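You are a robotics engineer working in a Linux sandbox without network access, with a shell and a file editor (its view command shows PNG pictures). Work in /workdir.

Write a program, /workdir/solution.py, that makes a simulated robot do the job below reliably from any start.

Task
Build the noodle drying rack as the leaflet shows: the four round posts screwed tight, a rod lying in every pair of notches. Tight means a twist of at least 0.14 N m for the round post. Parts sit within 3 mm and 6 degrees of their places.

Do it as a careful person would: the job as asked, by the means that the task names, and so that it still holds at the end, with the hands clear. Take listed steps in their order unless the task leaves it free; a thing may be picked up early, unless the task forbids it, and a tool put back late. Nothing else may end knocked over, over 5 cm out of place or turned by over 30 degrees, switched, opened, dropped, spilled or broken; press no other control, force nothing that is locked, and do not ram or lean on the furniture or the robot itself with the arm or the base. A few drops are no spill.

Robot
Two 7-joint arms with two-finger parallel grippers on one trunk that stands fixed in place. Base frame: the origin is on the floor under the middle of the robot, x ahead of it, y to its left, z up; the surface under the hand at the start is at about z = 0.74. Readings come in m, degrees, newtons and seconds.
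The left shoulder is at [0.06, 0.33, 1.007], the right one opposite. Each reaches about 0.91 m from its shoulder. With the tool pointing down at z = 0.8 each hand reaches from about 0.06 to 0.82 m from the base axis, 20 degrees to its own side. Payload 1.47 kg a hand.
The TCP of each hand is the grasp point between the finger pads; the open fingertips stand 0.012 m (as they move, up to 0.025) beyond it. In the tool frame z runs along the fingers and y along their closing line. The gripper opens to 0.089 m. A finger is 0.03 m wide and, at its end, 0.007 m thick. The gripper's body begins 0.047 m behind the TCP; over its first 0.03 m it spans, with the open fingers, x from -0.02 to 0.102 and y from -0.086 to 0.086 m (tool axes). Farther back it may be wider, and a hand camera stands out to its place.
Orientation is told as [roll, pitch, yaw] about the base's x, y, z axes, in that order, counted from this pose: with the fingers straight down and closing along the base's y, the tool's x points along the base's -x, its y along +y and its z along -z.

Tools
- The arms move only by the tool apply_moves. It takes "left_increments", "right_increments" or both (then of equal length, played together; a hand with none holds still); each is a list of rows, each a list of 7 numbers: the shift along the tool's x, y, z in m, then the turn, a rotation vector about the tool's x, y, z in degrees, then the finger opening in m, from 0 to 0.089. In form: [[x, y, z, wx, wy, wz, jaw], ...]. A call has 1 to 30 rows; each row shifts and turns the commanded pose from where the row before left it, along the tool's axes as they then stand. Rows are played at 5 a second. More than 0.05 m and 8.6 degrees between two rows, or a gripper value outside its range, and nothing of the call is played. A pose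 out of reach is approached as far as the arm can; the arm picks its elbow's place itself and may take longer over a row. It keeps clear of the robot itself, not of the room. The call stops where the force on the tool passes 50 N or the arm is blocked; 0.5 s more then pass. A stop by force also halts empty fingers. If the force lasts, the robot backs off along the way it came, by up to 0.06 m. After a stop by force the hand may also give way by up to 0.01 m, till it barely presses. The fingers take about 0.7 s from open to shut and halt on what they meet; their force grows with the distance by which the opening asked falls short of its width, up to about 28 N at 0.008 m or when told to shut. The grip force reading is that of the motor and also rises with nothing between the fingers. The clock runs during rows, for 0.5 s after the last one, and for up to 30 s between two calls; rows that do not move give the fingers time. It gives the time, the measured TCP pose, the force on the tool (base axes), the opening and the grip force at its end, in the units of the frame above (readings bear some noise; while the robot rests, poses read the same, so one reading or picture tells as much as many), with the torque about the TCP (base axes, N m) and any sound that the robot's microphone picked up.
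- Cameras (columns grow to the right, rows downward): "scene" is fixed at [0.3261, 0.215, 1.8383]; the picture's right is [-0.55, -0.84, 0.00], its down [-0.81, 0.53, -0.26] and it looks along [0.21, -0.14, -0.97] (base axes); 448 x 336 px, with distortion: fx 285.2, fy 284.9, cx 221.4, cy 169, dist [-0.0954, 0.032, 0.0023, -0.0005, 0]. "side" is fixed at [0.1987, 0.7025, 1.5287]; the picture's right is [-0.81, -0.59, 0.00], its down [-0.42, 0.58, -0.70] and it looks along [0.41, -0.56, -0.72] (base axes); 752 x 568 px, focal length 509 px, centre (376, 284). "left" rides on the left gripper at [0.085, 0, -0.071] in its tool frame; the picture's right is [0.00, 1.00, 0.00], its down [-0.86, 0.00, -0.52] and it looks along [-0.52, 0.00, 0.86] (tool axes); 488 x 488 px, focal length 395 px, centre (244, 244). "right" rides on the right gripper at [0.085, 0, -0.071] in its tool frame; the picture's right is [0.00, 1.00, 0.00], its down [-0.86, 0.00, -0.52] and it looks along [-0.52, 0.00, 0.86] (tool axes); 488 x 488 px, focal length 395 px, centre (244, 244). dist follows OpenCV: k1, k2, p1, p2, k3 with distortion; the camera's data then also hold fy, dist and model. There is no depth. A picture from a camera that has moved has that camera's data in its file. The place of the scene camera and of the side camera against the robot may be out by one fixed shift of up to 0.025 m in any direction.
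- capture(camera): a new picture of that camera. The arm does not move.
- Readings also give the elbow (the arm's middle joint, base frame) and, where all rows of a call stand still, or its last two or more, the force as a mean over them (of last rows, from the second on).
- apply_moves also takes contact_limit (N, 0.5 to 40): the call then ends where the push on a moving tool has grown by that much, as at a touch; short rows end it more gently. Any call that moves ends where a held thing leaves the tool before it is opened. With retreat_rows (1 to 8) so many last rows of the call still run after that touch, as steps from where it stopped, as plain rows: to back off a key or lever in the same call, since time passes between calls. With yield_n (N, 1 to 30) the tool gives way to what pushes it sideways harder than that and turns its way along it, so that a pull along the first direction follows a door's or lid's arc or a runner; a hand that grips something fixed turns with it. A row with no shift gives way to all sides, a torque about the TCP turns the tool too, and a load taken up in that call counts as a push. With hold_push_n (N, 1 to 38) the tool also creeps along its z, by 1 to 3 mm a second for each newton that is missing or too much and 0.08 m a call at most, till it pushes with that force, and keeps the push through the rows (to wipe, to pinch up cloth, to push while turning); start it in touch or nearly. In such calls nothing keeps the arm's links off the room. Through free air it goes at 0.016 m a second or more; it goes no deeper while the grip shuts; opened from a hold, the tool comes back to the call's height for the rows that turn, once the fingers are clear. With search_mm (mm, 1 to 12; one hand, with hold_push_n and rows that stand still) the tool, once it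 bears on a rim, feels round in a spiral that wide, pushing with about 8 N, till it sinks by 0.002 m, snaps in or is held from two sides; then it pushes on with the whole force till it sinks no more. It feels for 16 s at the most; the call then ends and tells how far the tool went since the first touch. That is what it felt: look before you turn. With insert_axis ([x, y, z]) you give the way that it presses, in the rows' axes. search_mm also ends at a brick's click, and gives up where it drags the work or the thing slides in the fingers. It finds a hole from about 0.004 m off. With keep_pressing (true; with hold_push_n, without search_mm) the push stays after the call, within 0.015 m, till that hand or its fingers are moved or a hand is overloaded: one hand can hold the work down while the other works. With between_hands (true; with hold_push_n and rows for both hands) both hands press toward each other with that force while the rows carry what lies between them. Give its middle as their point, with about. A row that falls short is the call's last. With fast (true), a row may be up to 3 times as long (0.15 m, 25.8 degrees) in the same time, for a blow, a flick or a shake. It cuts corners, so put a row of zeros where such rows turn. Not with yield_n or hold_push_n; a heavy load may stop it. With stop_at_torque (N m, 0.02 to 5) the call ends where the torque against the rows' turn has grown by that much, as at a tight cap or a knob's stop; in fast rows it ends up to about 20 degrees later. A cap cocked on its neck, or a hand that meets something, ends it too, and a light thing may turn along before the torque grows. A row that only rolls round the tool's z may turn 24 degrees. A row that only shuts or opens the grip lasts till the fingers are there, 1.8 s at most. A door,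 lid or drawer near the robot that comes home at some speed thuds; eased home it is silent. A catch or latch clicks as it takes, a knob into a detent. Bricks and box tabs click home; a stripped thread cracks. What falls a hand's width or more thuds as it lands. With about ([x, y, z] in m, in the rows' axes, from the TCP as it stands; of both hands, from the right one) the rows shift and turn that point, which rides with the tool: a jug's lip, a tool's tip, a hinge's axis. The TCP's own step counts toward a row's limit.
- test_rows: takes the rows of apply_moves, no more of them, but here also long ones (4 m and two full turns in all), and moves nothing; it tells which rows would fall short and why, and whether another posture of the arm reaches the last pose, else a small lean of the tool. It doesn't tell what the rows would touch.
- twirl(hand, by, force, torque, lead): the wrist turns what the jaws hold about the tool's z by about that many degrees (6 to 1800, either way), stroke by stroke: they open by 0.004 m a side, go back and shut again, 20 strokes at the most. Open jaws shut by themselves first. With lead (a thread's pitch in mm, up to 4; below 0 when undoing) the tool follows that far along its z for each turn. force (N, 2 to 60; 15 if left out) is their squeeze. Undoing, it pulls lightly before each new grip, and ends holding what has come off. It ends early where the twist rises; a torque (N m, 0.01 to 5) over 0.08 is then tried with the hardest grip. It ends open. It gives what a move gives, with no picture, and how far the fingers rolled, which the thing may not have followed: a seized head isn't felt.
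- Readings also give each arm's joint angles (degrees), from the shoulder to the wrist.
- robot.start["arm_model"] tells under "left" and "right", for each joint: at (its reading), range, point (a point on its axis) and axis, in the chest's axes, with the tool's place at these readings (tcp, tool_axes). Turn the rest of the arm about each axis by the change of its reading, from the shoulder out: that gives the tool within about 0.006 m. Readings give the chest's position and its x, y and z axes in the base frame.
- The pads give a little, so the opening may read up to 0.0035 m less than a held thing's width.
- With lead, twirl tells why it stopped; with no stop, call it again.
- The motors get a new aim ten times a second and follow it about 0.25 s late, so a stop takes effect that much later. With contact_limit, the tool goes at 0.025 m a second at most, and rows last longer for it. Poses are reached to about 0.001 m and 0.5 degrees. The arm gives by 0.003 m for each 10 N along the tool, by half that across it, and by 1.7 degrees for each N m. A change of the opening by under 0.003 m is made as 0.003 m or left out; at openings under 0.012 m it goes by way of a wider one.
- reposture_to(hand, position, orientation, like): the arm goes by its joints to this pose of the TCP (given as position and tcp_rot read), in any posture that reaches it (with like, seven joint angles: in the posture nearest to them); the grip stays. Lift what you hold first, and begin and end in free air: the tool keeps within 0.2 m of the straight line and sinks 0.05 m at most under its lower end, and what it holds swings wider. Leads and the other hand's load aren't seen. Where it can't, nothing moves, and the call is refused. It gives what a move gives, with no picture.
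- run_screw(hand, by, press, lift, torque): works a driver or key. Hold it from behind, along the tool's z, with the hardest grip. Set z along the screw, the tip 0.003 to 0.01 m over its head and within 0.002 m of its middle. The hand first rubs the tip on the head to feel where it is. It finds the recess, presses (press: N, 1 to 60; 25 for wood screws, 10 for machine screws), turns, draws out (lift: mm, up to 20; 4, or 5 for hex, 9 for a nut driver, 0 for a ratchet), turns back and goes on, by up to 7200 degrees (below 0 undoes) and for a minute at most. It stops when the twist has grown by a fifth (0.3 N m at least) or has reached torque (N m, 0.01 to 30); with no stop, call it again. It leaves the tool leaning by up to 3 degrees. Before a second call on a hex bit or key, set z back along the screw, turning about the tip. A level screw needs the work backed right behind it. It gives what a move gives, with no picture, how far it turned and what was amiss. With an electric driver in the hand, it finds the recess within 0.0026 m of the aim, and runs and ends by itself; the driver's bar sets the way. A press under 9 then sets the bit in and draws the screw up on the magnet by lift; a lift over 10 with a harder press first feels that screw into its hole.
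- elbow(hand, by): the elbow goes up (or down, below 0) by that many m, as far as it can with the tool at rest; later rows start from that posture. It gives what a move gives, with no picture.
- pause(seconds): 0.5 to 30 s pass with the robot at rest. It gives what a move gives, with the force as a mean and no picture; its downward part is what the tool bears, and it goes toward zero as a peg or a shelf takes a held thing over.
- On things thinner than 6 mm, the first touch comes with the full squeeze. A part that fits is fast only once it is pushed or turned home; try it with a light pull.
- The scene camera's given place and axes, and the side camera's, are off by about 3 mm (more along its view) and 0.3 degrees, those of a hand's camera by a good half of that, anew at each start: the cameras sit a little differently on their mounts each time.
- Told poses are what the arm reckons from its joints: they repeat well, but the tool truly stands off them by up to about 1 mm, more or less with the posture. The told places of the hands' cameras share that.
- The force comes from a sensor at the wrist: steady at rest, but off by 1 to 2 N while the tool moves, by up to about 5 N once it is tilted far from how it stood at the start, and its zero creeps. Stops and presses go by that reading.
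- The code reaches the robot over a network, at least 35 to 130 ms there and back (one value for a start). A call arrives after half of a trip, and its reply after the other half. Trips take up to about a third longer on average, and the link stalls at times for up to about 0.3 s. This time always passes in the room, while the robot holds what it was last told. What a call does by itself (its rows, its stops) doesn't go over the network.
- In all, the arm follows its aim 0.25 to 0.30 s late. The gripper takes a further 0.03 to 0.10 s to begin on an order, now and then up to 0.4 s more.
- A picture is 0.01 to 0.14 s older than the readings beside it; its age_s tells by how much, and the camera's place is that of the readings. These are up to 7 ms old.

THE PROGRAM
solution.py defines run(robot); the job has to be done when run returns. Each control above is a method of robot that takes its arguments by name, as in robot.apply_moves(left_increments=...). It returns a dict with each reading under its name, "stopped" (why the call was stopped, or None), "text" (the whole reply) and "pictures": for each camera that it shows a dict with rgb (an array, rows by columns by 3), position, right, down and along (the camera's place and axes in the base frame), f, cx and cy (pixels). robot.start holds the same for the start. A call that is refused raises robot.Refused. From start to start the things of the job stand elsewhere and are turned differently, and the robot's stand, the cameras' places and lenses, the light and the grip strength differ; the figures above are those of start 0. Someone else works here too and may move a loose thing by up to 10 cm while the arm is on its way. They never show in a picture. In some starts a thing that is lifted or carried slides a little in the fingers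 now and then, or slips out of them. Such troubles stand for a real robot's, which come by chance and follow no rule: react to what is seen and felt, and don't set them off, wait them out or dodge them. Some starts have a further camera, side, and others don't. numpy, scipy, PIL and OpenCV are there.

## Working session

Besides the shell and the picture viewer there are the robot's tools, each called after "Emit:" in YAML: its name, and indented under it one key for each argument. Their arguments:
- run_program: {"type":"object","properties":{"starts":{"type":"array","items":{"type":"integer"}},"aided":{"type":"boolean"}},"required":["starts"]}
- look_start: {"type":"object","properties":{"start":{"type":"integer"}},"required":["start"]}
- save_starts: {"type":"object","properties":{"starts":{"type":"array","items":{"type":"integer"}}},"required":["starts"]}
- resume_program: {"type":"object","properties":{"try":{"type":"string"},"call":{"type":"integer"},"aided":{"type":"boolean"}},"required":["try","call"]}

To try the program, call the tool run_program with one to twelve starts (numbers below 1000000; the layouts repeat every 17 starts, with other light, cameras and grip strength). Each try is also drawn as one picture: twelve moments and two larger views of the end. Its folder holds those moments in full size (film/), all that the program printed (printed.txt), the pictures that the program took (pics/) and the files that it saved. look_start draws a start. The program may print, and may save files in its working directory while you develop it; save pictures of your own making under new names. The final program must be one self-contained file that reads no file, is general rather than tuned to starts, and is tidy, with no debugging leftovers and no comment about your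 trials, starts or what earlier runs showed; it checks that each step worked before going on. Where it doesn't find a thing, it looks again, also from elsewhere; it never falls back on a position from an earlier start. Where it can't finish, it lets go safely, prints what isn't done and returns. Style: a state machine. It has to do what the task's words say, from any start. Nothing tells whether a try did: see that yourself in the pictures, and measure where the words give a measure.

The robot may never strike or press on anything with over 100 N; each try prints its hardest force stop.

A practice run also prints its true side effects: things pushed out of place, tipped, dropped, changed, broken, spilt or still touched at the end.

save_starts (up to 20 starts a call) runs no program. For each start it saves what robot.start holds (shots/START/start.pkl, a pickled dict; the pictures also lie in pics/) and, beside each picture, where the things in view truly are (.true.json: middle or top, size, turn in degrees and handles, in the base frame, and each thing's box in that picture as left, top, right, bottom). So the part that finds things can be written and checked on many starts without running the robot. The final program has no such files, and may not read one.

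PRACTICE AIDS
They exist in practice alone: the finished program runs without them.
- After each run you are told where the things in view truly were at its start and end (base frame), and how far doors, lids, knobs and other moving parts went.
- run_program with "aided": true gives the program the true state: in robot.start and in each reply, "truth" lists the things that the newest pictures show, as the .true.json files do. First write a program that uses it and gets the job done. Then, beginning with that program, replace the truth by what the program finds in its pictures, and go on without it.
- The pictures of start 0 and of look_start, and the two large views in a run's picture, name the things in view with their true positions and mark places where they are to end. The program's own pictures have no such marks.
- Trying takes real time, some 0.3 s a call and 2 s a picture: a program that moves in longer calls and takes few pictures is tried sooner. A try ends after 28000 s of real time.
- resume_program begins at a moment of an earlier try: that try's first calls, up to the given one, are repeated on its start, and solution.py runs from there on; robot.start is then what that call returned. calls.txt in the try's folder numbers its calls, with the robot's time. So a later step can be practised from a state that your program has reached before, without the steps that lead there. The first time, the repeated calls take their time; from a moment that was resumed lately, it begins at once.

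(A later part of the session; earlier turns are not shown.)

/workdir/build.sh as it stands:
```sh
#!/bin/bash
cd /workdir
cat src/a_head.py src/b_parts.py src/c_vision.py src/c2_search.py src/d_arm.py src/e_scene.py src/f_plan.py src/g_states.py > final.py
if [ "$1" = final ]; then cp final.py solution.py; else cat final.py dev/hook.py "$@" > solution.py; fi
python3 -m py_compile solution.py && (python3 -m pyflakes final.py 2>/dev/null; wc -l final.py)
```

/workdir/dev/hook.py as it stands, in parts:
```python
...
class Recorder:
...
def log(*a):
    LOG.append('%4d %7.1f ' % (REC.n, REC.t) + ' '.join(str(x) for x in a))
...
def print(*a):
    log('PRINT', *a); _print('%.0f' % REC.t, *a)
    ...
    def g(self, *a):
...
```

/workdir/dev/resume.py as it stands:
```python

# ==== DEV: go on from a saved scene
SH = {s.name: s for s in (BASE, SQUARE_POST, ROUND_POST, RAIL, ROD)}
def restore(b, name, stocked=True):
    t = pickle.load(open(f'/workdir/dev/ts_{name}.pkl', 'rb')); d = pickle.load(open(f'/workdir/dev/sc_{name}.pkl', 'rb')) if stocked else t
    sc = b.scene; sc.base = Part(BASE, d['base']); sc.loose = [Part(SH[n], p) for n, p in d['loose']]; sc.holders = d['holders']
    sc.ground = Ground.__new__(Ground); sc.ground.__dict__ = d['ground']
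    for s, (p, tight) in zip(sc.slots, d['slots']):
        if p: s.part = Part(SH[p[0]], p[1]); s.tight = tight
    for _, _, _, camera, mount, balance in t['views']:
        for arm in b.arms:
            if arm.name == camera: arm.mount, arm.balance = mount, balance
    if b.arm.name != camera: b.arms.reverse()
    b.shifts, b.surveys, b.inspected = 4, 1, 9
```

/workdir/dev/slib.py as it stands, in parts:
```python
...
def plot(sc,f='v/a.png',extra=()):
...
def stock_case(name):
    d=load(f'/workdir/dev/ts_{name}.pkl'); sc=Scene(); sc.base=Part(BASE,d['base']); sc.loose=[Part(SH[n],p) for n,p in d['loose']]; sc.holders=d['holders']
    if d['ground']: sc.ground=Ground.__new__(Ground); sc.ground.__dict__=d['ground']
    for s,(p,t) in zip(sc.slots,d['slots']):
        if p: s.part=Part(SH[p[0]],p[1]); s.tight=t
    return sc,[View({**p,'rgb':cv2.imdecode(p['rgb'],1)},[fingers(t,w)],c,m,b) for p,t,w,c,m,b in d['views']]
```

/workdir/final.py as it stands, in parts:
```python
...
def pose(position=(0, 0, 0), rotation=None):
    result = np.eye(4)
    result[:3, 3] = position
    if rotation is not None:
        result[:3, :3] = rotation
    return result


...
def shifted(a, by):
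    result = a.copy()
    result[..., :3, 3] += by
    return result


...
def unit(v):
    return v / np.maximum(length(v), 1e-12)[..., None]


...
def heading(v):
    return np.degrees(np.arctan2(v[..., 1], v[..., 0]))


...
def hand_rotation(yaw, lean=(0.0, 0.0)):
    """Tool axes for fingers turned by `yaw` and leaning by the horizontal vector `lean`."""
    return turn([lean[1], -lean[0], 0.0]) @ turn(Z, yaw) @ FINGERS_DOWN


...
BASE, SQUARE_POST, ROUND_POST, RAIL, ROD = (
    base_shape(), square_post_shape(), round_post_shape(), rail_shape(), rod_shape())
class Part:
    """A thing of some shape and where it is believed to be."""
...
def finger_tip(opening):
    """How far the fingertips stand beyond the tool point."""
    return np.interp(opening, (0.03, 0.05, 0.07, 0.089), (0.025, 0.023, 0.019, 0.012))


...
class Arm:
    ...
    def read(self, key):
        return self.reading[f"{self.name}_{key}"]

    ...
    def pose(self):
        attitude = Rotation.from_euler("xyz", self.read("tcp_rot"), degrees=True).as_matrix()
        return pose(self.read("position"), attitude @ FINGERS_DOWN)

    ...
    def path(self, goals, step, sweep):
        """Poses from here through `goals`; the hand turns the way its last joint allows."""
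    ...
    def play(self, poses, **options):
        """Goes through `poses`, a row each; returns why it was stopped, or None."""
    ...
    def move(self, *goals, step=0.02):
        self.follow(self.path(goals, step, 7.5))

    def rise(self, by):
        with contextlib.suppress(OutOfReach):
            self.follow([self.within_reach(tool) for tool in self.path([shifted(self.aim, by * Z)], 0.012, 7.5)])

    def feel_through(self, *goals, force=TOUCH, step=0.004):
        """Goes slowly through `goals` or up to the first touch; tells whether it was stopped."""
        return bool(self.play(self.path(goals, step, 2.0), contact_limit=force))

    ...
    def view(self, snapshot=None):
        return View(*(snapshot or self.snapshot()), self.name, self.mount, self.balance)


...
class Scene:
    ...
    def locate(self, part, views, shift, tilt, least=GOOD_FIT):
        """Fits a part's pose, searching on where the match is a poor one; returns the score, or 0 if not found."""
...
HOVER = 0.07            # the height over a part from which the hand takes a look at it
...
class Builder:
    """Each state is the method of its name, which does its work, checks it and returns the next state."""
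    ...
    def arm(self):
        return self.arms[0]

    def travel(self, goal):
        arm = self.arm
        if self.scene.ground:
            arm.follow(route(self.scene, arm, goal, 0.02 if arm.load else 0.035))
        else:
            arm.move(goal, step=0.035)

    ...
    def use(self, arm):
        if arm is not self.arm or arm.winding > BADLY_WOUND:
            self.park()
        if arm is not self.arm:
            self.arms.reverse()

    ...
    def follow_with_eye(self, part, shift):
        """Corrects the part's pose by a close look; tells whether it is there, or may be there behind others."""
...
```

```bash
cd /workdir; cat > dev/x1.py <<'E'

def start(self):
    restore(self, '027_start14_687', False); sc = self.scene
    part = [p for p in sc.loose if p.shape is RAIL][1]
    self.use([a for a in self.arms if a.name == 'right'][0]); arm = self.arm
    def press(name, lean, spin, way, force, opening=0.0, along=0.0, top=0.016, step=0.002, contact=None):
        axis = unit(part.pose[:3, 2] * (1, 1, 0)); axis = axis * np.sign(axis[0]); side = np.cross(Z, axis)
        R = hand_rotation(180 + heading(axis) + spin, lean[0] * axis + lean[1] * side); way = way[0] * axis + way[1] * side
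        tips = np.array([[x, y, finger_tip(opening)] for x in (-0.015, 0.015) for y in ((-0.007, 0.007) if not opening else (opening / 2 * np.sign(-R[2, 1] * -1),))])
        h = tips @ R[2]; tip = tips[h < h.min() + 0.001].mean(0)
        def where():
            spot = part.pose[:3, 3] + along * axis + top * Z
            return pose(spot - R @ tip, R)
        arm.jaw = opening
        self.travel(shifted(where(), HOVER * Z)); self.follow_with_eye(part, 0.003); tool = where()
        arm.move(shifted(tool, 0.012 * Z)); arm.feel_through(shifted(tool, -0.008 * Z), force=3.0, step=0.001); arm.view()
        t = arm.pose[:3, 3] - tool[:3, 3]
        arm.play(arm.path([shifted(arm.aim, way)], step, 2.0), hold_push_n=force); arm.view()
        e = arm.pose[:3, 3] - tool[:3, 3]; F = arm.read('ft_force')
        arm.rise(HOVER); before = part.middle; yaw = heading(part.pose[:3, 2])
        best = 0
        for share in (0, 0.5, 1):
            q = Part(part.shape, shifted(part.pose, share * way)); views = [arm.view()] if not share else views
            sc.loose.remove(part); s = sc.locate(q, views, 0.004, 2.0); sc.loose.append(part)
            if s > best: best, bp = s, q.pose
        part.pose = bp
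        print(name, 'touch', np.round(t * 1000, 1), 'end', np.round(e * 1000, 1), 'F', F, 'score %.2f' % best, 'moved', np.round((part.middle - before) * 1000, 1), 'yaw %.1f' % (heading(part.pose[:3, 2]) - yaw))
    exec(open('/workdir/dev/x1_do.py').read())
    raise KeyboardInterrupt
Builder.start = start
E
cat > dev/x1_do.py <<'E'
press('upright 6N', (0, 0), 0, (0.02, 0), 6, top=0.025)
press('upright 12N', (0, 0), 0, (-0.02, 0), 12, top=0.025)
press('upright 2N', (0, 0), 0, (0.02, 0), 2, top=0.025)
press('lean y 6N', (20, 0), 0, (-0.02, 0), 6, along=-0.08)
press('lean x 6N', (0, 20), 0, (0.02, 0), 6, top=0.025)
press('pad 6N', (0, 15), 0, (-0.02, 0), 6, top=0.025, opening=0.03)
press('upright side 6N', (0, 0), 0, (0, 0.015), 6, top=0.025)
press('upright side fast', (0, 0), 0, (0, 0.015), 6, top=0.025, step=0.005)
press('lean x side', (0, 20), 0, (0, -0.012), 6, top=0.025)
press('pad side', (0, 15), 0, (0, -0.012), 6, top=0.025, opening=0.03)
E
./build.sh dev/resume.py dev/x1.py
```

```text
2221 final.py
```

Emit:
resume_program:
  try: "027_start14"
  call: 687
  aided: true

```text
start 14: the program ran to its end; ended at 1438 s after 98 calls; force stops 0; side effects: none; picture: runs/029_start14/film.png
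truly, at the start (base frame, m): noodle rack base middle [0.699, 0.039, 0.753], turned -81.0 degrees; square post middle [0.793, -0.19, 0.817], turned -90.0 degrees; square post middle [0.793, -0.25, 0.817], turned -90.0 degrees; square post middle [0.793, -0.31, 0.817], turned -90.0 degrees; square post middle [0.793, -0.37, 0.817], turned -90.0 degrees; notched rail middle [0.598, -0.19, 0.76], turned -90.0 degrees; notched rail middle [0.598, -0.25, 0.76], turned -90.0 degrees; notched rail middle [0.598, -0.31, 0.76], turned -90.0 degrees; notched rail middle [0.558, -0.365, 0.76], turned 90.0 degrees; drying rod middle [0.637, 0.476, 0.762], turned 3.0 degrees; drying rod middle [0.638, 0.444, 0.762], turned 3.0 degrees; drying rod middle [0.64, 0.412, 0.762], turned 3.0 degrees; drying rod middle [0.641, 0.381, 0.762], turned 3.0 degrees; drying rod middle [0.643, 0.349, 0.762], turned 3.0 degrees; drying rod middle [0.644, 0.317, 0.762], turned 3.0 degrees; drying rod middle [0.646, 0.285, 0.762], turned 3.0 degrees
truly, at the end (base frame, m): noodle rack base middle [0.575, 0.025, 0.753], turned -84.0 degrees; square post middle [0.646, 0.158, 0.82], turned -87.0 degrees; square post middle [0.503, -0.109, 0.821], turned -85.0 degrees; square post middle [0.672, -0.09, 0.821], turned -88.0 degrees; square post middle [0.477, 0.14, 0.82], turned -84.0 degrees; notched rail middle [0.562, 0.149, 0.873], turned -84.0 degrees; notched rail middle [0.589, -0.1, 0.874], turned -84.0 degrees; notched rail middle [0.586, -0.309, 0.76], turned -90.0 degrees; notched rail middle [0.559, -0.372, 0.76], turned 85.0 degrees; drying rod middle [0.637, 0.476, 0.762], turned 3.0 degrees; drying rod middle [0.638, 0.444, 0.762], turned 3.0 degrees; drying rod middle [0.64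, 0.412, 0.762], turned 3.0 degrees; drying rod middle [0.641, 0.381, 0.762], turned 3.0 degrees; drying rod middle [0.526, 0.018, 0.883], turned -84.0 degrees; drying rod middle [0.559, 0.023, 0.883], turned -84.0 degrees; drying rod middle [0.592, 0.028, 0.883], turned -84.0 degrees
1326 upright 6N touch [ 0.2  1.2 -3.4] end [19.7  1.1 -3.3] F [-2.4, 0.3, 5.7] score 0.84 moved [0.3 0.3 0. ] yaw -0.1
1340 upright 12N touch [ 0.6  0.2 -3.2] end [-11.    0.1  -3.3] F [7.4, 0.0, 11.6] score 0.85 moved [-5.6  0.3 -0.6] yaw -0.0
1352 upright 2N touch [ 0.2 -0.5 -2.6] end [19.6  0.1 -2.7] F [-1.2, -0.3, 3.1] score 0.85 moved [ 0.5 -0.5 -0. ] yaw -0.1
1365 lean y 6N touch [ 0.4 -0.3 -0.5] end [-12.8   1.2  -2.8] F [2.0, 0.7, 11.3] score 0.79 moved [-4.9  0.9  0.4] yaw 0.1
1378 lean x 6N touch [ 0.4 -0.5 -4.1] end [19.6 -0.3 -3.9] F [-2.3, -0.3, 4.8] score 0.78 moved [ 0.  -0.1 -0.3] yaw -0.1
1390 pad 6N touch [-0.1 -0.4 -2.6] end [-17.2   0.3  -2.8] F [3.2, 0.1, 6.4] score 0.81 moved [-1.7  1.2  0. ] yaw 0.1
1402 upright side 6N touch [ 0.6  0.  -2.6] end [-0.  15.7 -2.4] F [-1.6, -0.1, 5.5] score 0.83 moved [ 0.4 -0.1  0.6] yaw 0.0
1414 upright side fast touch [ 0.2 -0.2 -2.9] end [ 1.  16.6 -2.3] F [-2.3, 0.4, 9.1] score 0.84 moved [0.2 0.2 0.6] yaw -0.0
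1426 lean x side touch [-0.1 -0.2 -3.8] end [ 1.2 -9.9 -2.8] F [-2.2, 1.8, 9.1] score 0.82 moved [-0.1  0.4 -0.3] yaw 0.0
1438 pad side touch [-0.  -0.2 -2.6] end [ 1.8 -8.9 -2.2] F [-1.4, 3.4, 9.9] score 0.83 moved [ 0.6 -0.9 -0.1] yaw -0.1
sim 1438s real 122s cpu 9s calls 98 surveys 1 halts 0 shifts 4 twists []
```

```bash
cd /workdir; cat > /tmp/pl.py <<'E'
exec(open('/workdir/dev/slib.py').read())
sc,_=stock_case('027_start14_687'); plot(sc); print(sc.ground.edge)
E
python /tmp/pl.py; wc -l /tmp/mc_new.txt
```

```text
0.4460000000000002
119 /tmp/mc_new.txt
```

View /workdir/v/a.png

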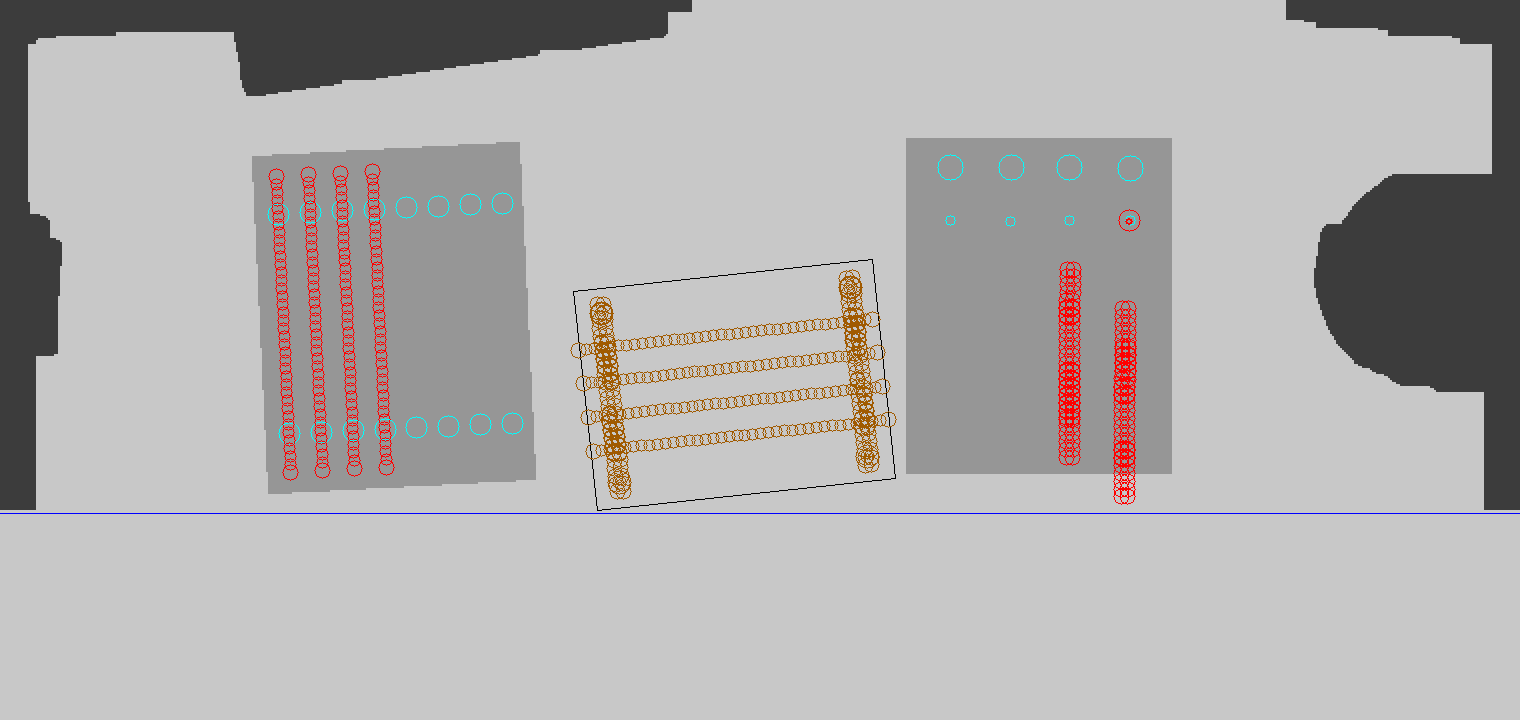

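```bash
cd /workdir; ls runs | tr '\n' ' ' | cut -c1-3000; echo; cat dev/drop.py; grep -n "slipped\|found \|DROP" runs/027_start7/log.txt | sed -n 20,60p | cut -c1-170
```

```text
002_start5 003_start0 004_start0 005_start17 006_start0 006_start13 006_start30 006_start34 006_start47 006_start51 006_start64 006_start68 007_start68 008_start68 009_start68 010_start17 011_start17 012_start17 013_start9 014_start1 014_start5 014_start9 015_start1 015_start10 015_start14 015_start15 015_start16 015_start2 015_start4 015_start5 015_start7 015_start9 016_start0 017_start102 017_start103 017_start107 017_start111 018_start111 019_start104 019_start105 019_start106 019_start108 019_start109 019_start110 019_start112 019_start113 021_start15 022_start114 022_start115 022_start116 022_start117 022_start118 022_start125 022_start127 022_start129 022_start130 023_start0 023_start10 023_start4 023_start7 024_start12 024_start3 024_start8 025_start119 025_start120 025_start121 025_start122 025_start123 025_start124 025_start126 025_start128 025_start131 025_start132 025_start133 025_start134 026_start0 026_start1 026_start10 026_start11 026_start13 026_start16 026_start2 026_start4 026_start5 026_start6 026_start7 026_start9 027_start10 027_start13 027_start14 027_start15 027_start2 027_start3 027_start6 027_start7 027_start8 027_start9 028_start14 029_start14 


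# ==== DEV: deliberate drops, to practise the recovery
MAX_SURVEYS, MAX_HALTS = 40, 40
RNG = np.random.default_rng(None)
DROP = {'armed': False, 'n': 0, 'p': 0.3}
_carry = Builder.carry
def carry(self):
    DROP['armed'] = self.slot.attempts == 1 and RNG.random() < {2: 0.3, 3: 0.35, 4: 0.12, 5: 0.55, 6: 0.45, 7: 0.2}[self.slot.step] and DROP['n'] < 10
    try:
        return _carry(self)
    finally:
        DROP['armed'] = False
Builder.carry = carry
_follow = Arm.follow
def follow(self, poses):
    if DROP['armed'] and self.load and len(poses) > 3:
        DROP['armed'] = False; DROP['n'] += 1
        k = int(RNG.integers(len(poses) // 6, len(poses) - 1)) + 1
        if k > 1: self.play(poses[:k - 1])
        self.jaw = self.read('width') + 0.005
        self.play(poses[k - 1:k + 3])
        print('DROP', self.load.shape.name, 'at', self.pose[:3, 3], 'edge %.3f' % BUILDER.scene.ground.edge)
        self.set_jaw(0.0)
        raise Halted('dropped on purpose')
    return _follow(self, poses)
Arm.follow = follow
_shift_base = Builder.shift_base
def shift_base(self):
    sc = self.scene
    for shape in STOCK:
        for _ in range(max(sc.missing(shape), 0)):
            print('LOST', shape.name); STOCK[shape] -= 1
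            gone = [[s for s in sc.slots if s.shape is shape and not s.part][-1]]
            for s in sc.slots:
                if any(g in s.supports for g in gone): gone.append(s)
            sc.slots = [s for s in sc.slots if s not in gone]
    return _shift_base(self)
Builder.shift_base = shift_base
93:  52   103.8       found square post [ 0.7432 -0.2598  0.8217] axis [-0.0106 -0.0012  0.9999] x [ 0.9999 -0.0085  0.0106] 0.58
140:  83   190.2 PRINT DROP square post at [0.6166 0.2032 0.9066] edge 0.396
145:  85   192.3 PRINT a square post slipped out of the fingers
219: 122   240.8       found square post [0.6398 0.2223 0.7774] axis [-0.0678  0.9977  0.003 ] x [-0.0135 -0.0039  0.9999] 0.73
255: 141   304.5 REFUSED reposture_to it found no way there; nothing moved
257: 143   305.5 REFUSED reposture_to it found no way there; nothing moved
448: 241   533.6 PRINT DROP rail at [ 0.5903 -0.0511  0.9803] edge 0.396
453: 243   535.9 PRINT a rail slipped out of the fingers
524: 282   589.3       found rail [ 0.5758 -0.0628  0.7546] axis [-0.9987  0.0515 -0.0021] x [ 0.0009 -0.0247 -0.9997] 0.79
609: 326   687.7       found rail [ 0.6379 -0.065   0.7538] axis [-0.9995  0.0315 -0.0051] x [ 0.004  -0.0369 -0.9993] 0.78
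694: 370   781.5       found rail [ 0.6665 -0.0649  0.7536] axis [ 0.9999 -0.0164 -0.0021] x [-0.0027 -0.0337 -0.9994] 0.77
928: 499  1056.9 PRINT DROP round post at [0.6392 0.1687 1.016 ] edge 0.396
933: 501  1059.2 PRINT a round post slipped out of the fingers
1004: 539  1110.4       found rail [ 0.6668 -0.0643  0.7543] axis [ 0.9999 -0.0153 -0.0039] x [-0.0044 -0.0316 -0.9995] 0.72
1017: 539  1110.4       found round post [0.6547 0.0914 0.83  ] axis [ 0.0005 -0.0014  1.    ] x [ 1.      0.     -0.0005] 0.76
1121: 615  1315.0 PRINT DROP round post at [ 0.6882 -0.2008  1.0172] edge 0.396
1126: 617  1317.5 PRINT a round post slipped out of the fingers
1197: 655  1371.4       found rail [ 0.6664 -0.065   0.7535] axis [ 0.9998 -0.0179 -0.0016] x [-0.0021 -0.0267 -0.9996] 0.80
1202: 655  1371.4       found round post [ 0.6903 -0.1996  0.8122] axis [-0.0011 -0.0005  1.    ] x [ 1.     -0.      0.0011] 0.86
1407: 812  1746.8 PRINT DROP round post at [ 0.5524 -0.083   1.0167] edge 0.396
1412: 814  1748.9 PRINT a round post slipped out of the fingers
1483: 852  1797.6       found rail [ 0.6662 -0.0647  0.7542] axis [ 0.9998 -0.0177  0.003 ] x [ 0.0027 -0.0189 -0.9998] 0.81
1489: 852  1797.6       found round post [ 0.5907 -0.1489  0.8119] axis [-0.0002  0.0055  1.    ] x [1.     0.     0.0002] 0.86
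1867:1049  2177.0       found rail [ 0.6661 -0.0648  0.7543] axis [ 0.9999 -0.0168  0.0016] x [ 0.0011 -0.0269 -0.9996] 0.80
1941:1086  2255.4       found rail [ 0.6667 -0.064   0.7549] axis [ 0.9999 -0.0152 -0.0002] x [-0.0001  0.006  -1.    ] 0.76
2025:1127  2348.8       found rail [ 0.6879 -0.0646  0.7545] axis [ 0.9999 -0.0145 -0.0068] x [-0.0071 -0.0148 -0.9999] 0.80
2100:1165  2430.1       found rail [ 0.6882 -0.0639  0.7549] axis [ 0.9999 -0.0107  0.003 ] x [ 0.0031  0.0039 -1.    ] 0.76
```

```bash
cd /workdir; cat > dev/drops.py <<'E'
import re,glob,sys,numpy as np
rows=[]
for f in sorted(glob.glob('/workdir/runs/0[1-9][0-9]_*/log.txt')):
    run=f.split('/')[-2]
    if int(run[:3])<int(sys.argv[1]): continue
    L=open(f).read().split('\n'); base=None
    for i,l in enumerate(L):
        m=re.search(r'fit base \d+ views \d+ score \S+ \d+ at \[(.*?)\]',l)
        if m:
            b=np.array(m.group(1).split(),float)
            if abs(b[2]-0.766)<0.002: base=b
        m=re.search(r'PRINT a (.*) slipped out',l)
        if m:
            name=m.group(1); art='art ' if any('DROP' in x for x in L[i-8:i]) else 'REAL'; res=None; nf=False
            for x in L[i+1:i+900]:
                mm=re.search(r'found '+name+r' \[(.*?)\] axis \[(.*?)\] x \[(.*?)\]',x)
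                if mm: res=[np.array(g.split(),float) for g in mm.groups()]; break
                if 'not found' in x and name in x: nf=True
                if 'slipped out' in x or 'LOST' in x: break
            if res is None: print(run,l.split()[0],art,name,'NOTFOUND' if nf else 'other'); continue
            p,a,x=res; d=p-base
            print(run,l.split()[0],art,name,'rel %.3f %.3f z %.3f'%(d[0],d[1],p[2]),'standing' if a[2]>0.95 else 'yaw %.0f pitch %.0f'%(np.degrees(np.arctan2(a[1],a[0])),np.degrees(np.arcsin(a[2]))),('roll %.0f'%np.degrees(np.arccos(x[2])))*(name=='rail'),'late'*nf)
E
python dev/drops.py 17 > /tmp/drops.txt; wc -l /tmp/drops.txt; for n in "round post" "square post" rail rod; do echo "== $n"; grep " $n " /tmp/drops.txt | sort -k3,3 -s | cut -c1-100 | sed "s/$n//; s/_start/_/"; done
```

```text
155 /tmp/drops.txt
== round post
022_118 652 REAL  rel 0.470 0.164 z 0.779 yaw -80 pitch -11  late
025_120 359 REAL  rel 0.258 -0.213 z 0.812 standing  
025_122 354 REAL  rel 0.174 -0.070 z 0.760 yaw 68 pitch 2  
025_122 407 REAL  rel 0.067 -0.067 z 0.758 yaw 133 pitch -1  
025_122 474 REAL  rel 0.176 -0.043 z 0.804 standing  
025_123 418 REAL  rel 0.191 -0.053 z 0.770 yaw 102 pitch 7  
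025_126 341 REAL  rel 0.146 -0.050 z 0.764 yaw 138 pitch 3  
025_128 514 REAL  rel 0.255 -0.279 z 0.812 standing  
026_4 586 REAL  rel 0.106 -0.107 z 0.759 yaw 136 pitch -1  
026_9 474 REAL  rel 0.144 -0.459 z 0.752 yaw 66 pitch -1  
027_15 565 REAL  rel 0.103 -0.403 z 0.803 standing  
023_0 634 art   rel 0.417 0.514 z 0.814 standing  
023_0 687 art   rel 0.116 -0.007 z 0.780 yaw 81 pitch 21  
023_4 791 art   rel 0.467 0.428 z 0.806 standing  
024_12 552 art   rel 0.271 0.189 z 0.751 yaw -5 pitch 1  
024_3 434 art   rel 0.289 0.229 z 0.752 yaw -38 pitch 1  
024_3 574 art   rel 0.150 -0.131 z 0.812 standing  
024_8 484 art   rel 0.195 -0.144 z 0.812 standing  
026_1 936 art   rel 0.220 -0.441 z 0.759 yaw -106 pitch -8  
026_11 541 art   rel 0.192 -0.121 z 0.811 standing  
026_11 672 art   rel 0.076 0.042 z 0.828 standing  
026_4 473 art   rel 0.270 -0.250 z 0.812 standing  
026_5 460 art   rel 0.092 0.091 z 0.829 standing  
026_6 670 art   rel 0.248 -0.433 z 0.753 yaw -86 pitch 0  
026_6 866 art   rel 0.095 -0.250 z 0.760 yaw -178 pitch 0  
026_9 336 art   rel 0.227 -0.081 z 0.751 yaw 166 pitch -4  
026_9 656 art   rel 0.258 -0.219 z 0.811 standing  
026_9 865 art   rel 0.247 -0.258 z 0.765 yaw -29 pitch -11  
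027_10 509 art   rel 0.215 -0.092 z 0.812 standing  
027_10 749 art   NOTFOUND
027_13 521 art   rel 0.161 0.092 z 0.830 standing  
027_13 766 art   rel 0.157 -0.267 z 0.812 standing  
027_14 413 art   rel 0.149 0.190 z 0.829 standing  
027_14 533 art   rel 0.213 -0.090 z 0.810 standing  
027_14 649 art   rel 0.087 -0.026 z 0.774 yaw 174 pitch 16  
027_15 705 art   rel 0.197 -0.365 z 0.750 yaw 135 pitch -3  
027_15 890 art   rel 0.114 -0.114 z 0.811 standing  
027_2 727 art   rel 0.076 -0.139 z 0.758 yaw -85 pitch 4  
027_3 322 art   rel 0.149 -0.095 z 0.812 standing  
027_3 479 art   rel 0.148 -0.156 z 0.811 standing  
027_3 672 art   rel 0.149 -0.276 z 0.811 standing  
027_6 662 art   rel 0.195 -0.042 z 0.765 yaw -74 pitch -12  
027_6 864 art   rel 0.216 -0.037 z 0.759 yaw -43 pitch 2  
027_6 990 art   rel 0.148 -0.243 z 0.760 yaw -89 pitch 0  
027_7 501 art   rel 0.181 0.111 z 0.830 standing  
027_7 617 art   rel 0.217 -0.180 z 0.812 standing  
027_7 814 art   rel 0.117 -0.129 z 0.812 standing  
027_8 449 art   rel 0.184 -0.023 z 0.804 standing  
027_8 608 art   rel 0.194 -0.143 z 0.812 standing  
027_8 736 art   rel -0.011 0.159 z 0.777 yaw 12 pitch -2  
027_9 633 art   rel 0.248 -0.138 z 0.812 standing  
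== square post
022_114 127 REAL  rel 0.291 -0.498 z 0.821 standing  
022_116 133 REAL  rel -0.120 -0.112 z 0.819 standing  
022_116 198 REAL  rel 0.219 -0.242 z 0.760 yaw -177 pitch -0  
023_10 115 REAL  rel -0.074 -0.155 z 0.839 standing  
025_119 113 REAL  other
026_1 97 REAL  rel 0.073 -0.208 z 0.750 yaw 52 pitch 0  
026_11 128 REAL  rel 0.318 -0.501 z 0.821 standing  
026_9 127 REAL  rel 0.280 -0.506 z 0.820 standing  
027_9 142 REAL  rel 0.020 -0.308 z 0.822 standing  
023_0 119 art   rel -0.130 -0.010 z 0.839 standing  
023_0 169 art   rel -0.110 -0.209 z 0.838 standing  
023_10 164 art   rel -0.114 -0.302 z 0.753 yaw 7 pitch 1  
023_4 98 art   rel 0.060 -0.124 z 0.835 standing  
023_7 142 art   rel 0.013 -0.476 z 0.769 yaw -168 pitch 9  
024_12 95 art   rel 0.001 -0.289 z 0.814 standing  
024_12 179 art   rel 0.272 -0.427 z 0.766 yaw -9 pitch -10  
024_8 83 art   rel 0.251 -0.154 z 0.753 yaw -0 pitch -0  
026_5 76 art   rel 0.023 -0.367 z 0.761 yaw -98 pitch 0  
026_6 118 art   rel -0.182 0.218 z 0.839 standing  
026_6 185 art   rel 0.322 -0.419 z 0.759 yaw 4 pitch -0  
027_10 102 art   rel 0.035 -0.252 z 0.777 yaw 101 pitch -0  
027_13 80 art   rel -0.069 -0.142 z 0.838 standing  late
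027_14 116 art   rel 0.030 -0.290 z 0.815 standing  
027_15 81 art   rel 0.208 0.019 z 0.752 yaw 34 pitch -0  
027_15 169 art   rel 0.034 -0.329 z 0.821 standing  
027_15 236 art   rel 0.095 -0.131 z 0.758 yaw 90 pitch -0  
027_2 127 art   rel 0.077 -0.141 z 0.752 yaw -1 pitch -0  
027_6 86 art   rel 0.189 0.066 z 0.751 yaw 35 pitch -0  
027_6 190 art   rel 0.119 -0.046 z 0.755 yaw 13 pitch 4  
027_6 279 art   rel 0.072 -0.353 z 0.760 yaw -174 pitch 0  
027_7 85 art   rel 0.120 0.106 z 0.777 yaw 94 pitch 0  
027_8 114 art   rel -0.014 -0.077 z 0.821 standing  
027_9 95 art   rel 0.017 -0.307 z 0.819 standing  
027_9 228 art   rel 0.254 -0.474 z 0.822 standing  
== rail
017_111 818 REAL  rel 0.071 -0.257 z 0.759 yaw 178 pitch 0 roll 1 
022_114 701 REAL  rel 0.093 -0.278 z 0.760 yaw 0 pitch -0 roll 0 
022_129 165 REAL  rel 0.046 -0.061 z 0.760 yaw -0 pitch -0 roll 0 
025_121 749 REAL  rel 0.125 -0.296 z 0.760 yaw 175 pitch 0 roll 90 
025_131 168 REAL  rel 0.109 -0.078 z 0.760 yaw 5 pitch 0 roll 1 
026_1 367 REAL  rel 0.169 -0.498 z 0.752 yaw 4 pitch -0 roll 1 
026_1 1172 REAL  rel 0.117 -0.383 z 0.760 yaw -0 pitch 0 roll 2 
023_0 278 art   rel 0.076 -0.159 z 0.759 yaw -0 pitch -0 roll 0 
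023_4 223 art   rel 0.090 -0.045 z 0.774 yaw 38 pitch 8 roll 11 
024_12 308 art   rel 0.119 0.122 z 0.777 yaw 0 pitch 1 roll 1 
024_12 1100 art   rel 0.110 -0.213 z 0.759 yaw 1 pitch 0 roll 0 
024_12 1168 art   rel 0.117 -0.172 z 0.759 yaw -0 pitch -0 roll 0 
024_3 135 art   rel 0.076 0.098 z 0.776 yaw 177 pitch -0 roll 1 
024_3 203 art   rel 0.022 -0.065 z 0.759 yaw 177 pitch -0 roll 3 
024_8 791 art   rel 0.110 -0.070 z 0.759 yaw 8 pitch 0 roll 3 
026_0 179 art   rel 0.078 -0.164 z 0.760 yaw 0 pitch 0 roll 0 
026_11 232 art   rel 0.056 -0.078 z 0.759 yaw -1 pitch -0 roll 2 
026_4 173 art   rel 0.128 -0.188 z 0.759 yaw 0 pitch 0 roll 0 
026_4 788 art   rel 0.179 -0.041 z 0.827 yaw -132 pitch -42 roll 50 
026_6 328 art   rel 0.056 0.178 z 0.777 yaw 13 pitch -0 roll 1 
026_6 1062 art   rel 0.092 -0.107 z 0.759 yaw 5 pitch 0 roll 1 
026_9 1118 art   rel 0.086 -0.172 z 0.759 yaw 24 pitch 0 roll 0 
027_10 212 art   rel 0.072 -0.068 z 0.760 yaw 1 pitch -0 roll 3 
027_10 279 art   rel 0.073 -0.152 z 0.761 yaw -0 pitch 0 roll 0 
027_10 1035 art   rel 0.073 -0.214 z 0.760 yaw 1 pitch 0 roll 1 
027_13 224 art   rel 0.016 -0.077 z 0.760 yaw -0 pitch -0 roll 1 
027_3 150 art   rel 0.105 -0.102 z 0.772 yaw 40 pitch 6 roll 9 
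027_3 891 art   rel 0.012 -0.066 z 0.758 yaw 177 pitch 0 roll 2 
027_6 436 art   rel 0.103 -0.111 z 0.759 yaw 6 pitch -0 roll 0 
027_7 243 art   rel 0.102 -0.043 z 0.755 yaw 177 pitch -0 roll 179 
027_8 208 art   rel 0.051 -0.081 z 0.760 yaw 0 pitch 0 roll 1 
027_8 278 art   rel 0.051 -0.143 z 0.760 yaw -1 pitch 0 roll 1 
027_9 905 art   rel 0.107 -0.220 z 0.759 yaw 1 pitch 0 roll 0 
027_9 974 art   rel 0.080 -0.127 z 0.759 yaw 34 pitch -0 roll 2 
== rod
017_103 733 REAL  rel 0.169 0.367 z 0.763 yaw -0 pitch -0  
017_111 928 REAL  rel 0.126 0.088 z 1.008 yaw 2 pitch 1  
025_120 233 REAL  rel 0.140 0.249 z 0.764 yaw 172 pitch -1  
026_9 1202 REAL  rel 0.064 0.214 z 0.748 yaw -168 pitch -1  late
023_0 362 art   rel 0.134 0.369 z 0.762 yaw -0 pitch 0  
023_0 483 art   rel 0.174 0.160 z 0.767 yaw 96 pitch 0  
023_4 307 art   rel 0.183 0.311 z 0.762 yaw 178 pitch -0  
023_4 386 art   rel 0.190 0.205 z 0.749 yaw 179 pitch -0  
023_4 443 art   rel 0.191 0.359 z 0.767 yaw 178 pitch 0  
023_7 285 art   rel 0.119 -0.094 z 0.838 yaw -61 pitch -25  
023_7 341 art   NOTFOUND
024_12 407 art   rel 0.171 0.283 z 0.755 yaw 174 pitch 2  
024_12 1252 art   rel 0.280 0.268 z 0.750 yaw 172 pitch 1  
024_12 1351 art   rel 0.190 0.541 z 0.763 yaw 179 pitch -0  
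024_12 1430 art   rel 0.152 0.384 z 0.761 yaw 139 pitch 4  
024_3 328 art   rel 0.040 0.204 z 0.890 yaw 119 pitch -3  
024_8 276 art   rel 0.089 0.083 z 0.851 yaw 102 pitch -31  
024_8 901 art   rel 0.057 0.152 z 1.004 yaw 113 pitch -1  
026_0 283 art   rel 0.180 0.136 z 0.751 yaw 95 pitch -0  
026_1 465 art   rel 0.183 0.195 z 0.749 yaw 178 pitch -0  
026_1 563 art   rel 0.184 0.273 z 0.766 yaw 162 pitch 1  
026_1 1300 art   rel 0.180 0.366 z 0.762 yaw 0 pitch -0  
026_1 1379 art   rel 0.189 0.356 z 0.765 yaw 168 pitch 1  
026_1 1457 art   rel 0.151 0.176 z 0.750 yaw 170 pitch -0  
026_11 351 art   rel 0.062 0.170 z 0.894 yaw 129 pitch -1  
027_10 381 art   rel 0.131 0.385 z 0.766 yaw 177 pitch 2  
027_13 1062 art   rel 0.060 0.391 z 0.769 yaw 163 pitch 2  
027_13 1162 art   NOTFOUND
027_14 271 art   rel 0.105 0.115 z 0.891 yaw 107 pitch 1  
027_15 443 art   rel 0.069 0.158 z 0.892 yaw 122 pitch -2  
027_15 1160 art   rel 0.151 0.482 z 0.767 yaw 0 pitch -0  
027_2 332 art   rel 0.202 0.214 z 0.757 yaw 168 pitch 3  
027_2 970 art   rel 0.181 0.246 z 0.759 yaw 166 pitch 2  
027_2 1046 art   rel 0.205 0.383 z 0.762 yaw 9 pitch 0  
027_6 579 art   rel 0.089 0.120 z 0.893 yaw 106 pitch 2  
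027_9 416 art   rel 0.171 0.374 z 0.763 yaw -0 pitch 0  
```

```bash
cd /workdir; cat dev/sim.py dev/u6.py; ls dev/sc_027* dev/ts_027*; grep -n "PRINT\|found \|STATE\|==" runs/027_start15/log.txt | tail -40 | cut -c1-200
```

```text
"""sim.py sc_name : plays the chooser offline from a saved scene, teleporting parts by the plans"""
exec(open('/workdir/dev/slib.py').read())
def play(sc,steps=30,verbose=True):
    b=Builder.__new__(Builder); b.arms=list(arms); b.scene=sc; b.inspected=9; b.halts=0
    b.use=lambda arm:(b.arms.reverse() if arm is not b.arm else None)
    for a in arms: a.can_follow=lambda g:True
    for k in range(steps):
        b.inspected=9; t=time.time(); st=b.choose()
        if st is State.TIGHTEN: b.slot.tight=True; continue
        if st is not State.APPROACH: 
            if verbose: print(st,'%.0fs'%(time.time()-t))
            return st
        p=b.plan; pick=p.part.pose@inverse(p.grip)
        if verbose: print(b.slot.step,b.purpose.name,p.arm.name,p.part.shape.name,np.round(p.part.middle,3),'->',np.round(Part(p.part.shape,p.goal).middle,3),'lean %.0f'%length(lean_of(pick)),'%.0fs'%(time.time()-t),flush=True)
        sc.forget(p.part)
        if b.purpose in (State.CARRY,State.ADJUST): b.slot.fill(Part(p.part.shape,p.goal))
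        else: sc.loose.append(Part(p.part.shape,come_to_rest(p.part.shape,p.goal) if b.purpose is State.PUT_DOWN else p.goal))
if __name__=='__main__':
    name=sys.argv[1]
    if os.path.exists(f'dev/sc_{name}.pkl'): sc=saved_scene(name)
    else:
        sc,views=stock_case(name); sc.take_stock(views)
        pickle.dump(dict(base=sc.base.pose,loose=[(p.shape.name,p.pose) for p in sc.loose],slots=[(s.part and (s.part.shape.name,s.part.pose),s.tight) for s in sc.slots],holders=sc.holders,ground=sc.ground.__dict__),open(f"dev/sc_{name}.pkl","wb"))
    plot(sc)
    print([(p.shape.name,np.round(p.middle,3).tolist(),np.round(p.pose[:3,2],2).tolist()) for p in sc.loose if sc.is_astray(p)], [sc.missing(k) for k in STOCK])
    play(sc,int(sys.argv[2]) if len(sys.argv)>2 else 30)
exec(open('/workdir/dev/slib.py').read())
for name in sys.argv[1:]:
    sc,views=stock_case(name); t=time.time(); before=list(sc.loose)
    M=[]; ad=sc.admit
    def admit(m,l): M[:]=m; ad(m,l)
    sc.admit=admit
    sc.take_stock(views)
    print(f'{name} {time.time()-t:.0f}s miss {[sc.missing(k) for k in STOCK]}')
    for s,p in sorted(M,key=lambda m:-m[0])[:5]: print('    %.2f'%s,p.shape.name,p.middle,p.pose[:3,2],'ADMITTED' if p in sc.loose else '',flush=True)
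    pickle.dump(dict(base=sc.base.pose,loose=[(p.shape.name,p.pose) for p in sc.loose],slots=[(s.part and (s.part.shape.name,s.part.pose),s.tight) for s in sc.slots],holders=sc.holders,ground=sc.ground.__dict__),open(f"dev/sc_{name}.pkl","wb"))
dev/sc_027_start7_282.pkl
dev/ts_027_start10_1072.pkl
dev/ts_027_start10_140.pkl
dev/ts_027_start10_251.pkl
dev/ts_027_start10_317.pkl
dev/ts_027_start10_420.pkl
dev/ts_027_start10_52.pkl
dev/ts_027_start10_547.pkl
dev/ts_027_start10_787.pkl
dev/ts_027_start10_824.pkl
dev/ts_027_start10_859.pkl
dev/ts_027_start13_1101.pkl
dev/ts_027_start13_120.pkl
dev/ts_027_start13_1201.pkl
dev/ts_027_start13_1238.pkl
dev/ts_027_start13_1276.pkl
dev/ts_027_start13_158.pkl
dev/ts_027_start13_262.pkl
dev/ts_027_start13_374.pkl
dev/ts_027_start13_51.pkl
dev/ts_027_start13_560.pkl
dev/ts_027_start13_804.pkl
dev/ts_027_start13_999.pkl
dev/ts_027_start14_1011.pkl
dev/ts_027_start14_154.pkl
dev/ts_027_start14_309.pkl
dev/ts_027_start14_451.pkl
dev/ts_027_start14_51.pkl
dev/ts_027_start14_571.pkl
dev/ts_027_start14_687.pkl
dev/ts_027_start14_797.pkl
dev/ts_027_start14_842.pkl
dev/ts_027_start14_886.pkl
dev/ts_027_start14_930.pkl
dev/ts_027_start14_974.pkl
dev/ts_027_start15_1197.pkl
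dev/ts_027_start15_120.pkl
dev/ts_027_start15_1280.pkl
dev/ts_027_start15_1330.pkl
dev/ts_027_start15_1368.pkl
dev/ts_027_start15_1405.pkl
dev/ts_027_start15_207.pkl
dev/ts_027_start15_274.pkl
dev/ts_027_start15_482.pkl
dev/ts_027_start15_52.pkl
dev/ts_027_start15_603.pkl
dev/ts_027_start15_744.pkl
dev/ts_027_start15_929.pkl
dev/ts_027_start7_1049.pkl
dev/ts_027_start7_122.pkl
dev/ts_027_start7_282.pkl
dev/ts_027_start7_326.pkl
dev/ts_027_start7_370.pkl
dev/ts_027_start7_52.pkl
dev/ts_027_start7_539.pkl
dev/ts_027_start7_655.pkl
dev/ts_027_start7_852.pkl
dev/ts_027_start8_1004.pkl
dev/ts_027_start8_1048.pkl
dev/ts_027_start8_1093.pkl
dev/ts_027_start8_1137.pkl
dev/ts_027_start8_1183.pkl
dev/ts_027_start8_1222.pkl
dev/ts_027_start8_1266.pkl
dev/ts_027_start8_1309.pkl
dev/ts_027_start8_1354.pkl
dev/ts_027_start8_1399.pkl
dev/ts_027_start8_152.pkl
dev/ts_027_start8_248.pkl
dev/ts_027_start8_317.pkl
dev/ts_027_start8_488.pkl
dev/ts_027_start8_51.pkl
dev/ts_027_start8_645.pkl
dev/ts_027_start8_774.pkl
dev/ts_027_start8_837.pkl
430: 234   454.8 PRINT DROP square post at [ 0.6947 -0.2731  1.0328] edge 0.396
432: 235   456.1 PRINT stopped while trying to bring it over its place and look at both: dropped on purpose
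435: 236   457.1 PRINT a square post slipped out of the fingers
506: 274   507.0       found rod [0.6139 0.1692 0.7504] axis [ 0.9999 -0.0071  0.0076] x [-0.0076  0.0001  1.    ] 0.60
511: 274   507.0       found square post [ 0.7141 -0.273   0.7585] axis [-0.0053  1.     -0.0043] x [0.0062 0.0044 1.    ] 0.72
812: 441   844.0 PRINT DROP rod at [ 0.5241 -0.0389  1.0152] edge 0.396
814: 442   845.1 PRINT stopped while trying to bring it over its place and look at both: dropped on purpose
817: 443   846.1 PRINT a rod slipped out of the fingers
882: 482   900.7       found round post [ 0.5525 -0.5443  0.8041] axis [-0.0031  0.0047  1.    ] x [ 0.7047 -0.7094  0.0055] 0.76
883: 482   900.7       found round post [ 0.6957 -0.5445  0.8027] axis [-0.005   0.0005  1.    ] x [ 0.7049 -0.7093  0.0038] 0.71
893: 482   900.7       found rod [0.5186 0.0167 0.8919] axis [-0.5303  0.8474 -0.0271] x [-0.0146  0.0229  0.9996] 0.57
1036: 564  1083.2 PRINT stopped while trying to bring it over its place and look at both: row 1 steps farther than a row can; nothing moved
1039: 565  1084.8 PRINT a round post slipped out of the fingers
1108: 603  1136.9       found round post [ 0.5523 -0.5439  0.8026] axis [-0.0049  0.0051  1.    ] x [ 0.7047 -0.7094  0.0071] 0.75
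1118: 603  1136.9       found round post [ 0.6475 -0.4913  0.7493] axis [-0.7048  0.7091 -0.0208] x [-0.0148  0.0147  0.9998] 0.63
1246: 703  1370.6 PRINT DROP round post at [ 0.6389 -0.4828  0.9969] edge 0.396
1248: 704  1371.9 PRINT stopped while trying to bring it over its place and look at both: dropped on purpose
1251: 705  1373.0 PRINT a round post slipped out of the fingers
1333: 744  1425.2       found round post [ 0.6459 -0.5059  0.7496] axis [-0.7109  0.7014 -0.0517] x [-0.0369  0.0362  0.9987] 0.62
1525: 888  1801.3 PRINT DROP round post at [ 0.5183 -0.1957  1.0178] edge 0.396
1527: 889  1802.4 PRINT stopped while trying to bring it over its place and look at both: dropped on purpose
1530: 890  1803.5 PRINT a round post slipped out of the fingers
1604: 929  1856.2       found round post [ 0.5636 -0.2546  0.8114] axis [-0.0034  0.0032  1.    ] x [1.     0.     0.0034] 0.84
2052:1158  2286.7 PRINT DROP rod at [0.6042 0.3245 1.0858] edge 0.396
2054:1159  2287.8 PRINT stopped while trying to bring it over its place and look at both: dropped on purpose
2057:1160  2288.9 PRINT a rod slipped out of the fingers
2135:1197  2340.7       found rod [0.6    0.3412 0.767 ] axis [ 1.      0.0032 -0.0069] x [0.0069 0.     1.    ] 0.75
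2209:1244  2448.7 PRINT step 7, rod at [0.0, 0.017, 0.228] on the base: no way to get a part there
2266:1280  2507.6       found rod [0.6003 0.3417 0.7678] axis [ 1.      0.0042 -0.0034] x [0.0034 0.     1.    ] 0.77
2267:1280  2507.6       found rod [0.6041 0.3587 0.7634] axis [1.     0.0055 0.002 ] x [-0.002 -0.     1.   ] 0.76
2295:1295  2535.6 PRINT step 7, rod at [0.0, 0.017, 0.228] on the base: no way to get a part there
2349:1330  2589.0       found rod [0.6002 0.3413 0.7701] axis [ 1.      0.0037 -0.0018] x [0.0018 0.     1.    ] 0.74
2350:1330  2589.0       found rod [0.6033 0.3582 0.7657] axis [ 1.      0.0049 -0.0047] x [0.0047 0.     1.    ] 0.67
2353:1330  2589.0 PRINT step 7, rod at [0.0, 0.017, 0.228] on the base: no way to get a part there
2410:1368  2654.7       found rod [0.6    0.3416 0.7681] axis [ 1.      0.004  -0.0053] x [0.0053 0.     1.    ] 0.75
2411:1368  2654.7       found rod [0.6042 0.3586 0.7632] axis [ 1.      0.0047 -0.0033] x [0.0033 0.     1.    ] 0.75
2414:1368  2654.7 PRINT step 7, rod at [0.0, 0.017, 0.228] on the base: no way to get a part there
2470:1405  2715.7       found rod [0.6045 0.3588 0.7638] axis [ 1.      0.0052 -0.0014] x [0.0014 0.     1.    ] 0.73
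2471:1405  2715.7       found rod [0.6106 0.3419 0.7689] axis [ 1.      0.0043 -0.0057] x [0.0057 0.     1.    ] 0.63
2477:1407  2732.0 PRINT not done: step 7, rod at [0.0, 0.017, 0.228] on the base is missing
```

```bash
cd /workdir; wc -l /tmp/mc_new.txt; n=$(wc -l < /tmp/mc_new.txt); head -$n /tmp/mc_old.txt | grep -c FAIL; grep -c FAIL /tmp/mc_new.txt; join <(awk '{print $1,$2}' /tmp/mc_old.txt | sort) <(sort /tmp/mc_new.txt) | awk '$2!=$3' | sort -n; cat /tmp/mc_new.err
```

```text
119 /tmp/mc_new.txt
24
23
57 FAIL OK rail step 6 free rel 0.033 -0.164 z 0.774 yaw 11 roll 90 SHO PUT PUT CAR 2s
87 OK FAIL square post step 2 wall rel 0.126 -0.072 z 0.751 yaw 92 3s
96 FAIL OK rail step 6 wall rel -0.042 -0.177 z 0.761 yaw -175 roll 177 PUT PUT PUT CAR 1s
```

```bash
cd /workdir; ps aux | grep "mc.py" | head -3; sed -n 1022,1040p runs/027_start15/log.txt | cut -c1-330; grep -h "^11[89] \|^120 " /tmp/mc_old.txt; grep -l "steps farther" runs/*/log.txt
```

```text
agent    26880  0.0  0.0   4320  2620 ?        S    05:32   0:00 grep mc.py
 556  1070.7 APPROACH right step 5, round post at [0.125, -0.085, 0.111] on the base
 556  1070.7     plan right [ 0.6957 -0.5445  0.8027] cost 6.0 lean [14.1035 -5.1085] [11.3438  9.3871] grip [-0.0201  0.      0.0904] CARRY
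 557  1074.0     r 12 p [0.6916, -0.5425, 0.9014] [0.0, 14.9, 159.9] F [-0.2, -0.4, 0.1] T [0.04, -0.03, 0.0] w 0.0369 j [-20   2   3]   
 558  1074.0     capture right
 558  1074.0       fit round post 1 views 1 score 0.89 88 at [ 0.6957 -0.5445  0.8027] d [ 0.2 -0.1  0.1] [-0.1  0.1 -0. ]
 558  1074.0 GRASP right step 5, round post at [0.125, -0.085, 0.111] on the base
 559  1078.7     r 19 p [0.6922, -0.543, 0.833] [0.0, 15.0, 159.9] F [0.1, -0.4, 0.0] T [0.04, 0.02, -0.01] w 0.0369 j [-20   1   3] {'contact_limit': 4.0}  
 560  1078.7     capture right
 560  1078.7       fit round post 1 views 1 score 0.86 89 at [ 0.6959 -0.5446  0.8028] d [-0.2  0.5  0.2] [ 0.   0.1 -0. ]
 561  1080.0     r 1 p [0.6922, -0.543, 0.8333] [0.0, 15.1, 159.9] F [0.1, -0.3, 0.2] T [0.01, 0.03, -0.01] w 0.022 j [-20   1   3]   
 562  1081.3     r 3 p [0.6918, -0.543, 0.8675] [0.0, 15.0, 159.9] F [0.1, -0.5, -0.7] T [0.05, 0.02, 0.02] w 0.022 j [-20   1   3]   
 562  1081.3 CARRY right step 5, round post at [0.125, -0.085, 0.111] on the base
 563  1083.2     r 16 p [0.6916, -0.543, 1.0] [0.0, 15.1, 159.9] F [0.2, 0.0, 0.4] T [-0.01, 0.08, -0.03] w 0.0 j [-19   1   2]  stopped in row 8 (right hand): the held thing left the tool; the commanded pose is now the ['heard: thud']
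 564  1083.2 REFUSED apply_moves row 1 steps farther than a row can; nothing moved
 564  1083.2 PRINT stopped while trying to bring it over its place and look at both: row 1 steps farther than a row can; nothing moved
 564  1083.2 RECOVER right step 5, round post at [0.125, -0.085, 0.111] on the base
 565  1084.8     r 2 p [0.6919, -0.5432, 0.9996] [0.0, 15.0, 159.9] F [0.0, 0.0, 0.0] T [-0.01, 0.01, 0.0] w 0.004 j [-19   1   2]   
 565  1084.8 PRINT a round post slipped out of the fingers
 566  1085.9     r 1 p [0.6919, -0.5431, 0.9996] [0.0, 15.0, 159.9] F [0.0, 0.1, 0.2] T [-0.03, 0.01, -0.01] w 0.0189 j [-19   1   2]   
118 OK   rod step 7 on top rel 0.019 0.288 z 0.772 yaw -7  CAR 1s
119 OK   rod step 7 on rods rel 0.007 0.025 z 0.897 yaw 10  CAR 1s
120 OK   rod step 4 on top rel 0.030 0.194 z 0.773 yaw -28  CAR 1s
runs/017_start107/log.txt
runs/023_start10/log.txt
runs/026_start9/log.txt
runs/027_start15/log.txt
```

```bash
cd /workdir; timeout 550 python dev/sim.py 027_start15_1280 6
```

```text
[] [0, 0, 0, 0]
step 7, rod at [0.0, 0.017, 0.228] on the base: no way to get a part there
State.SURVEY 10s
```

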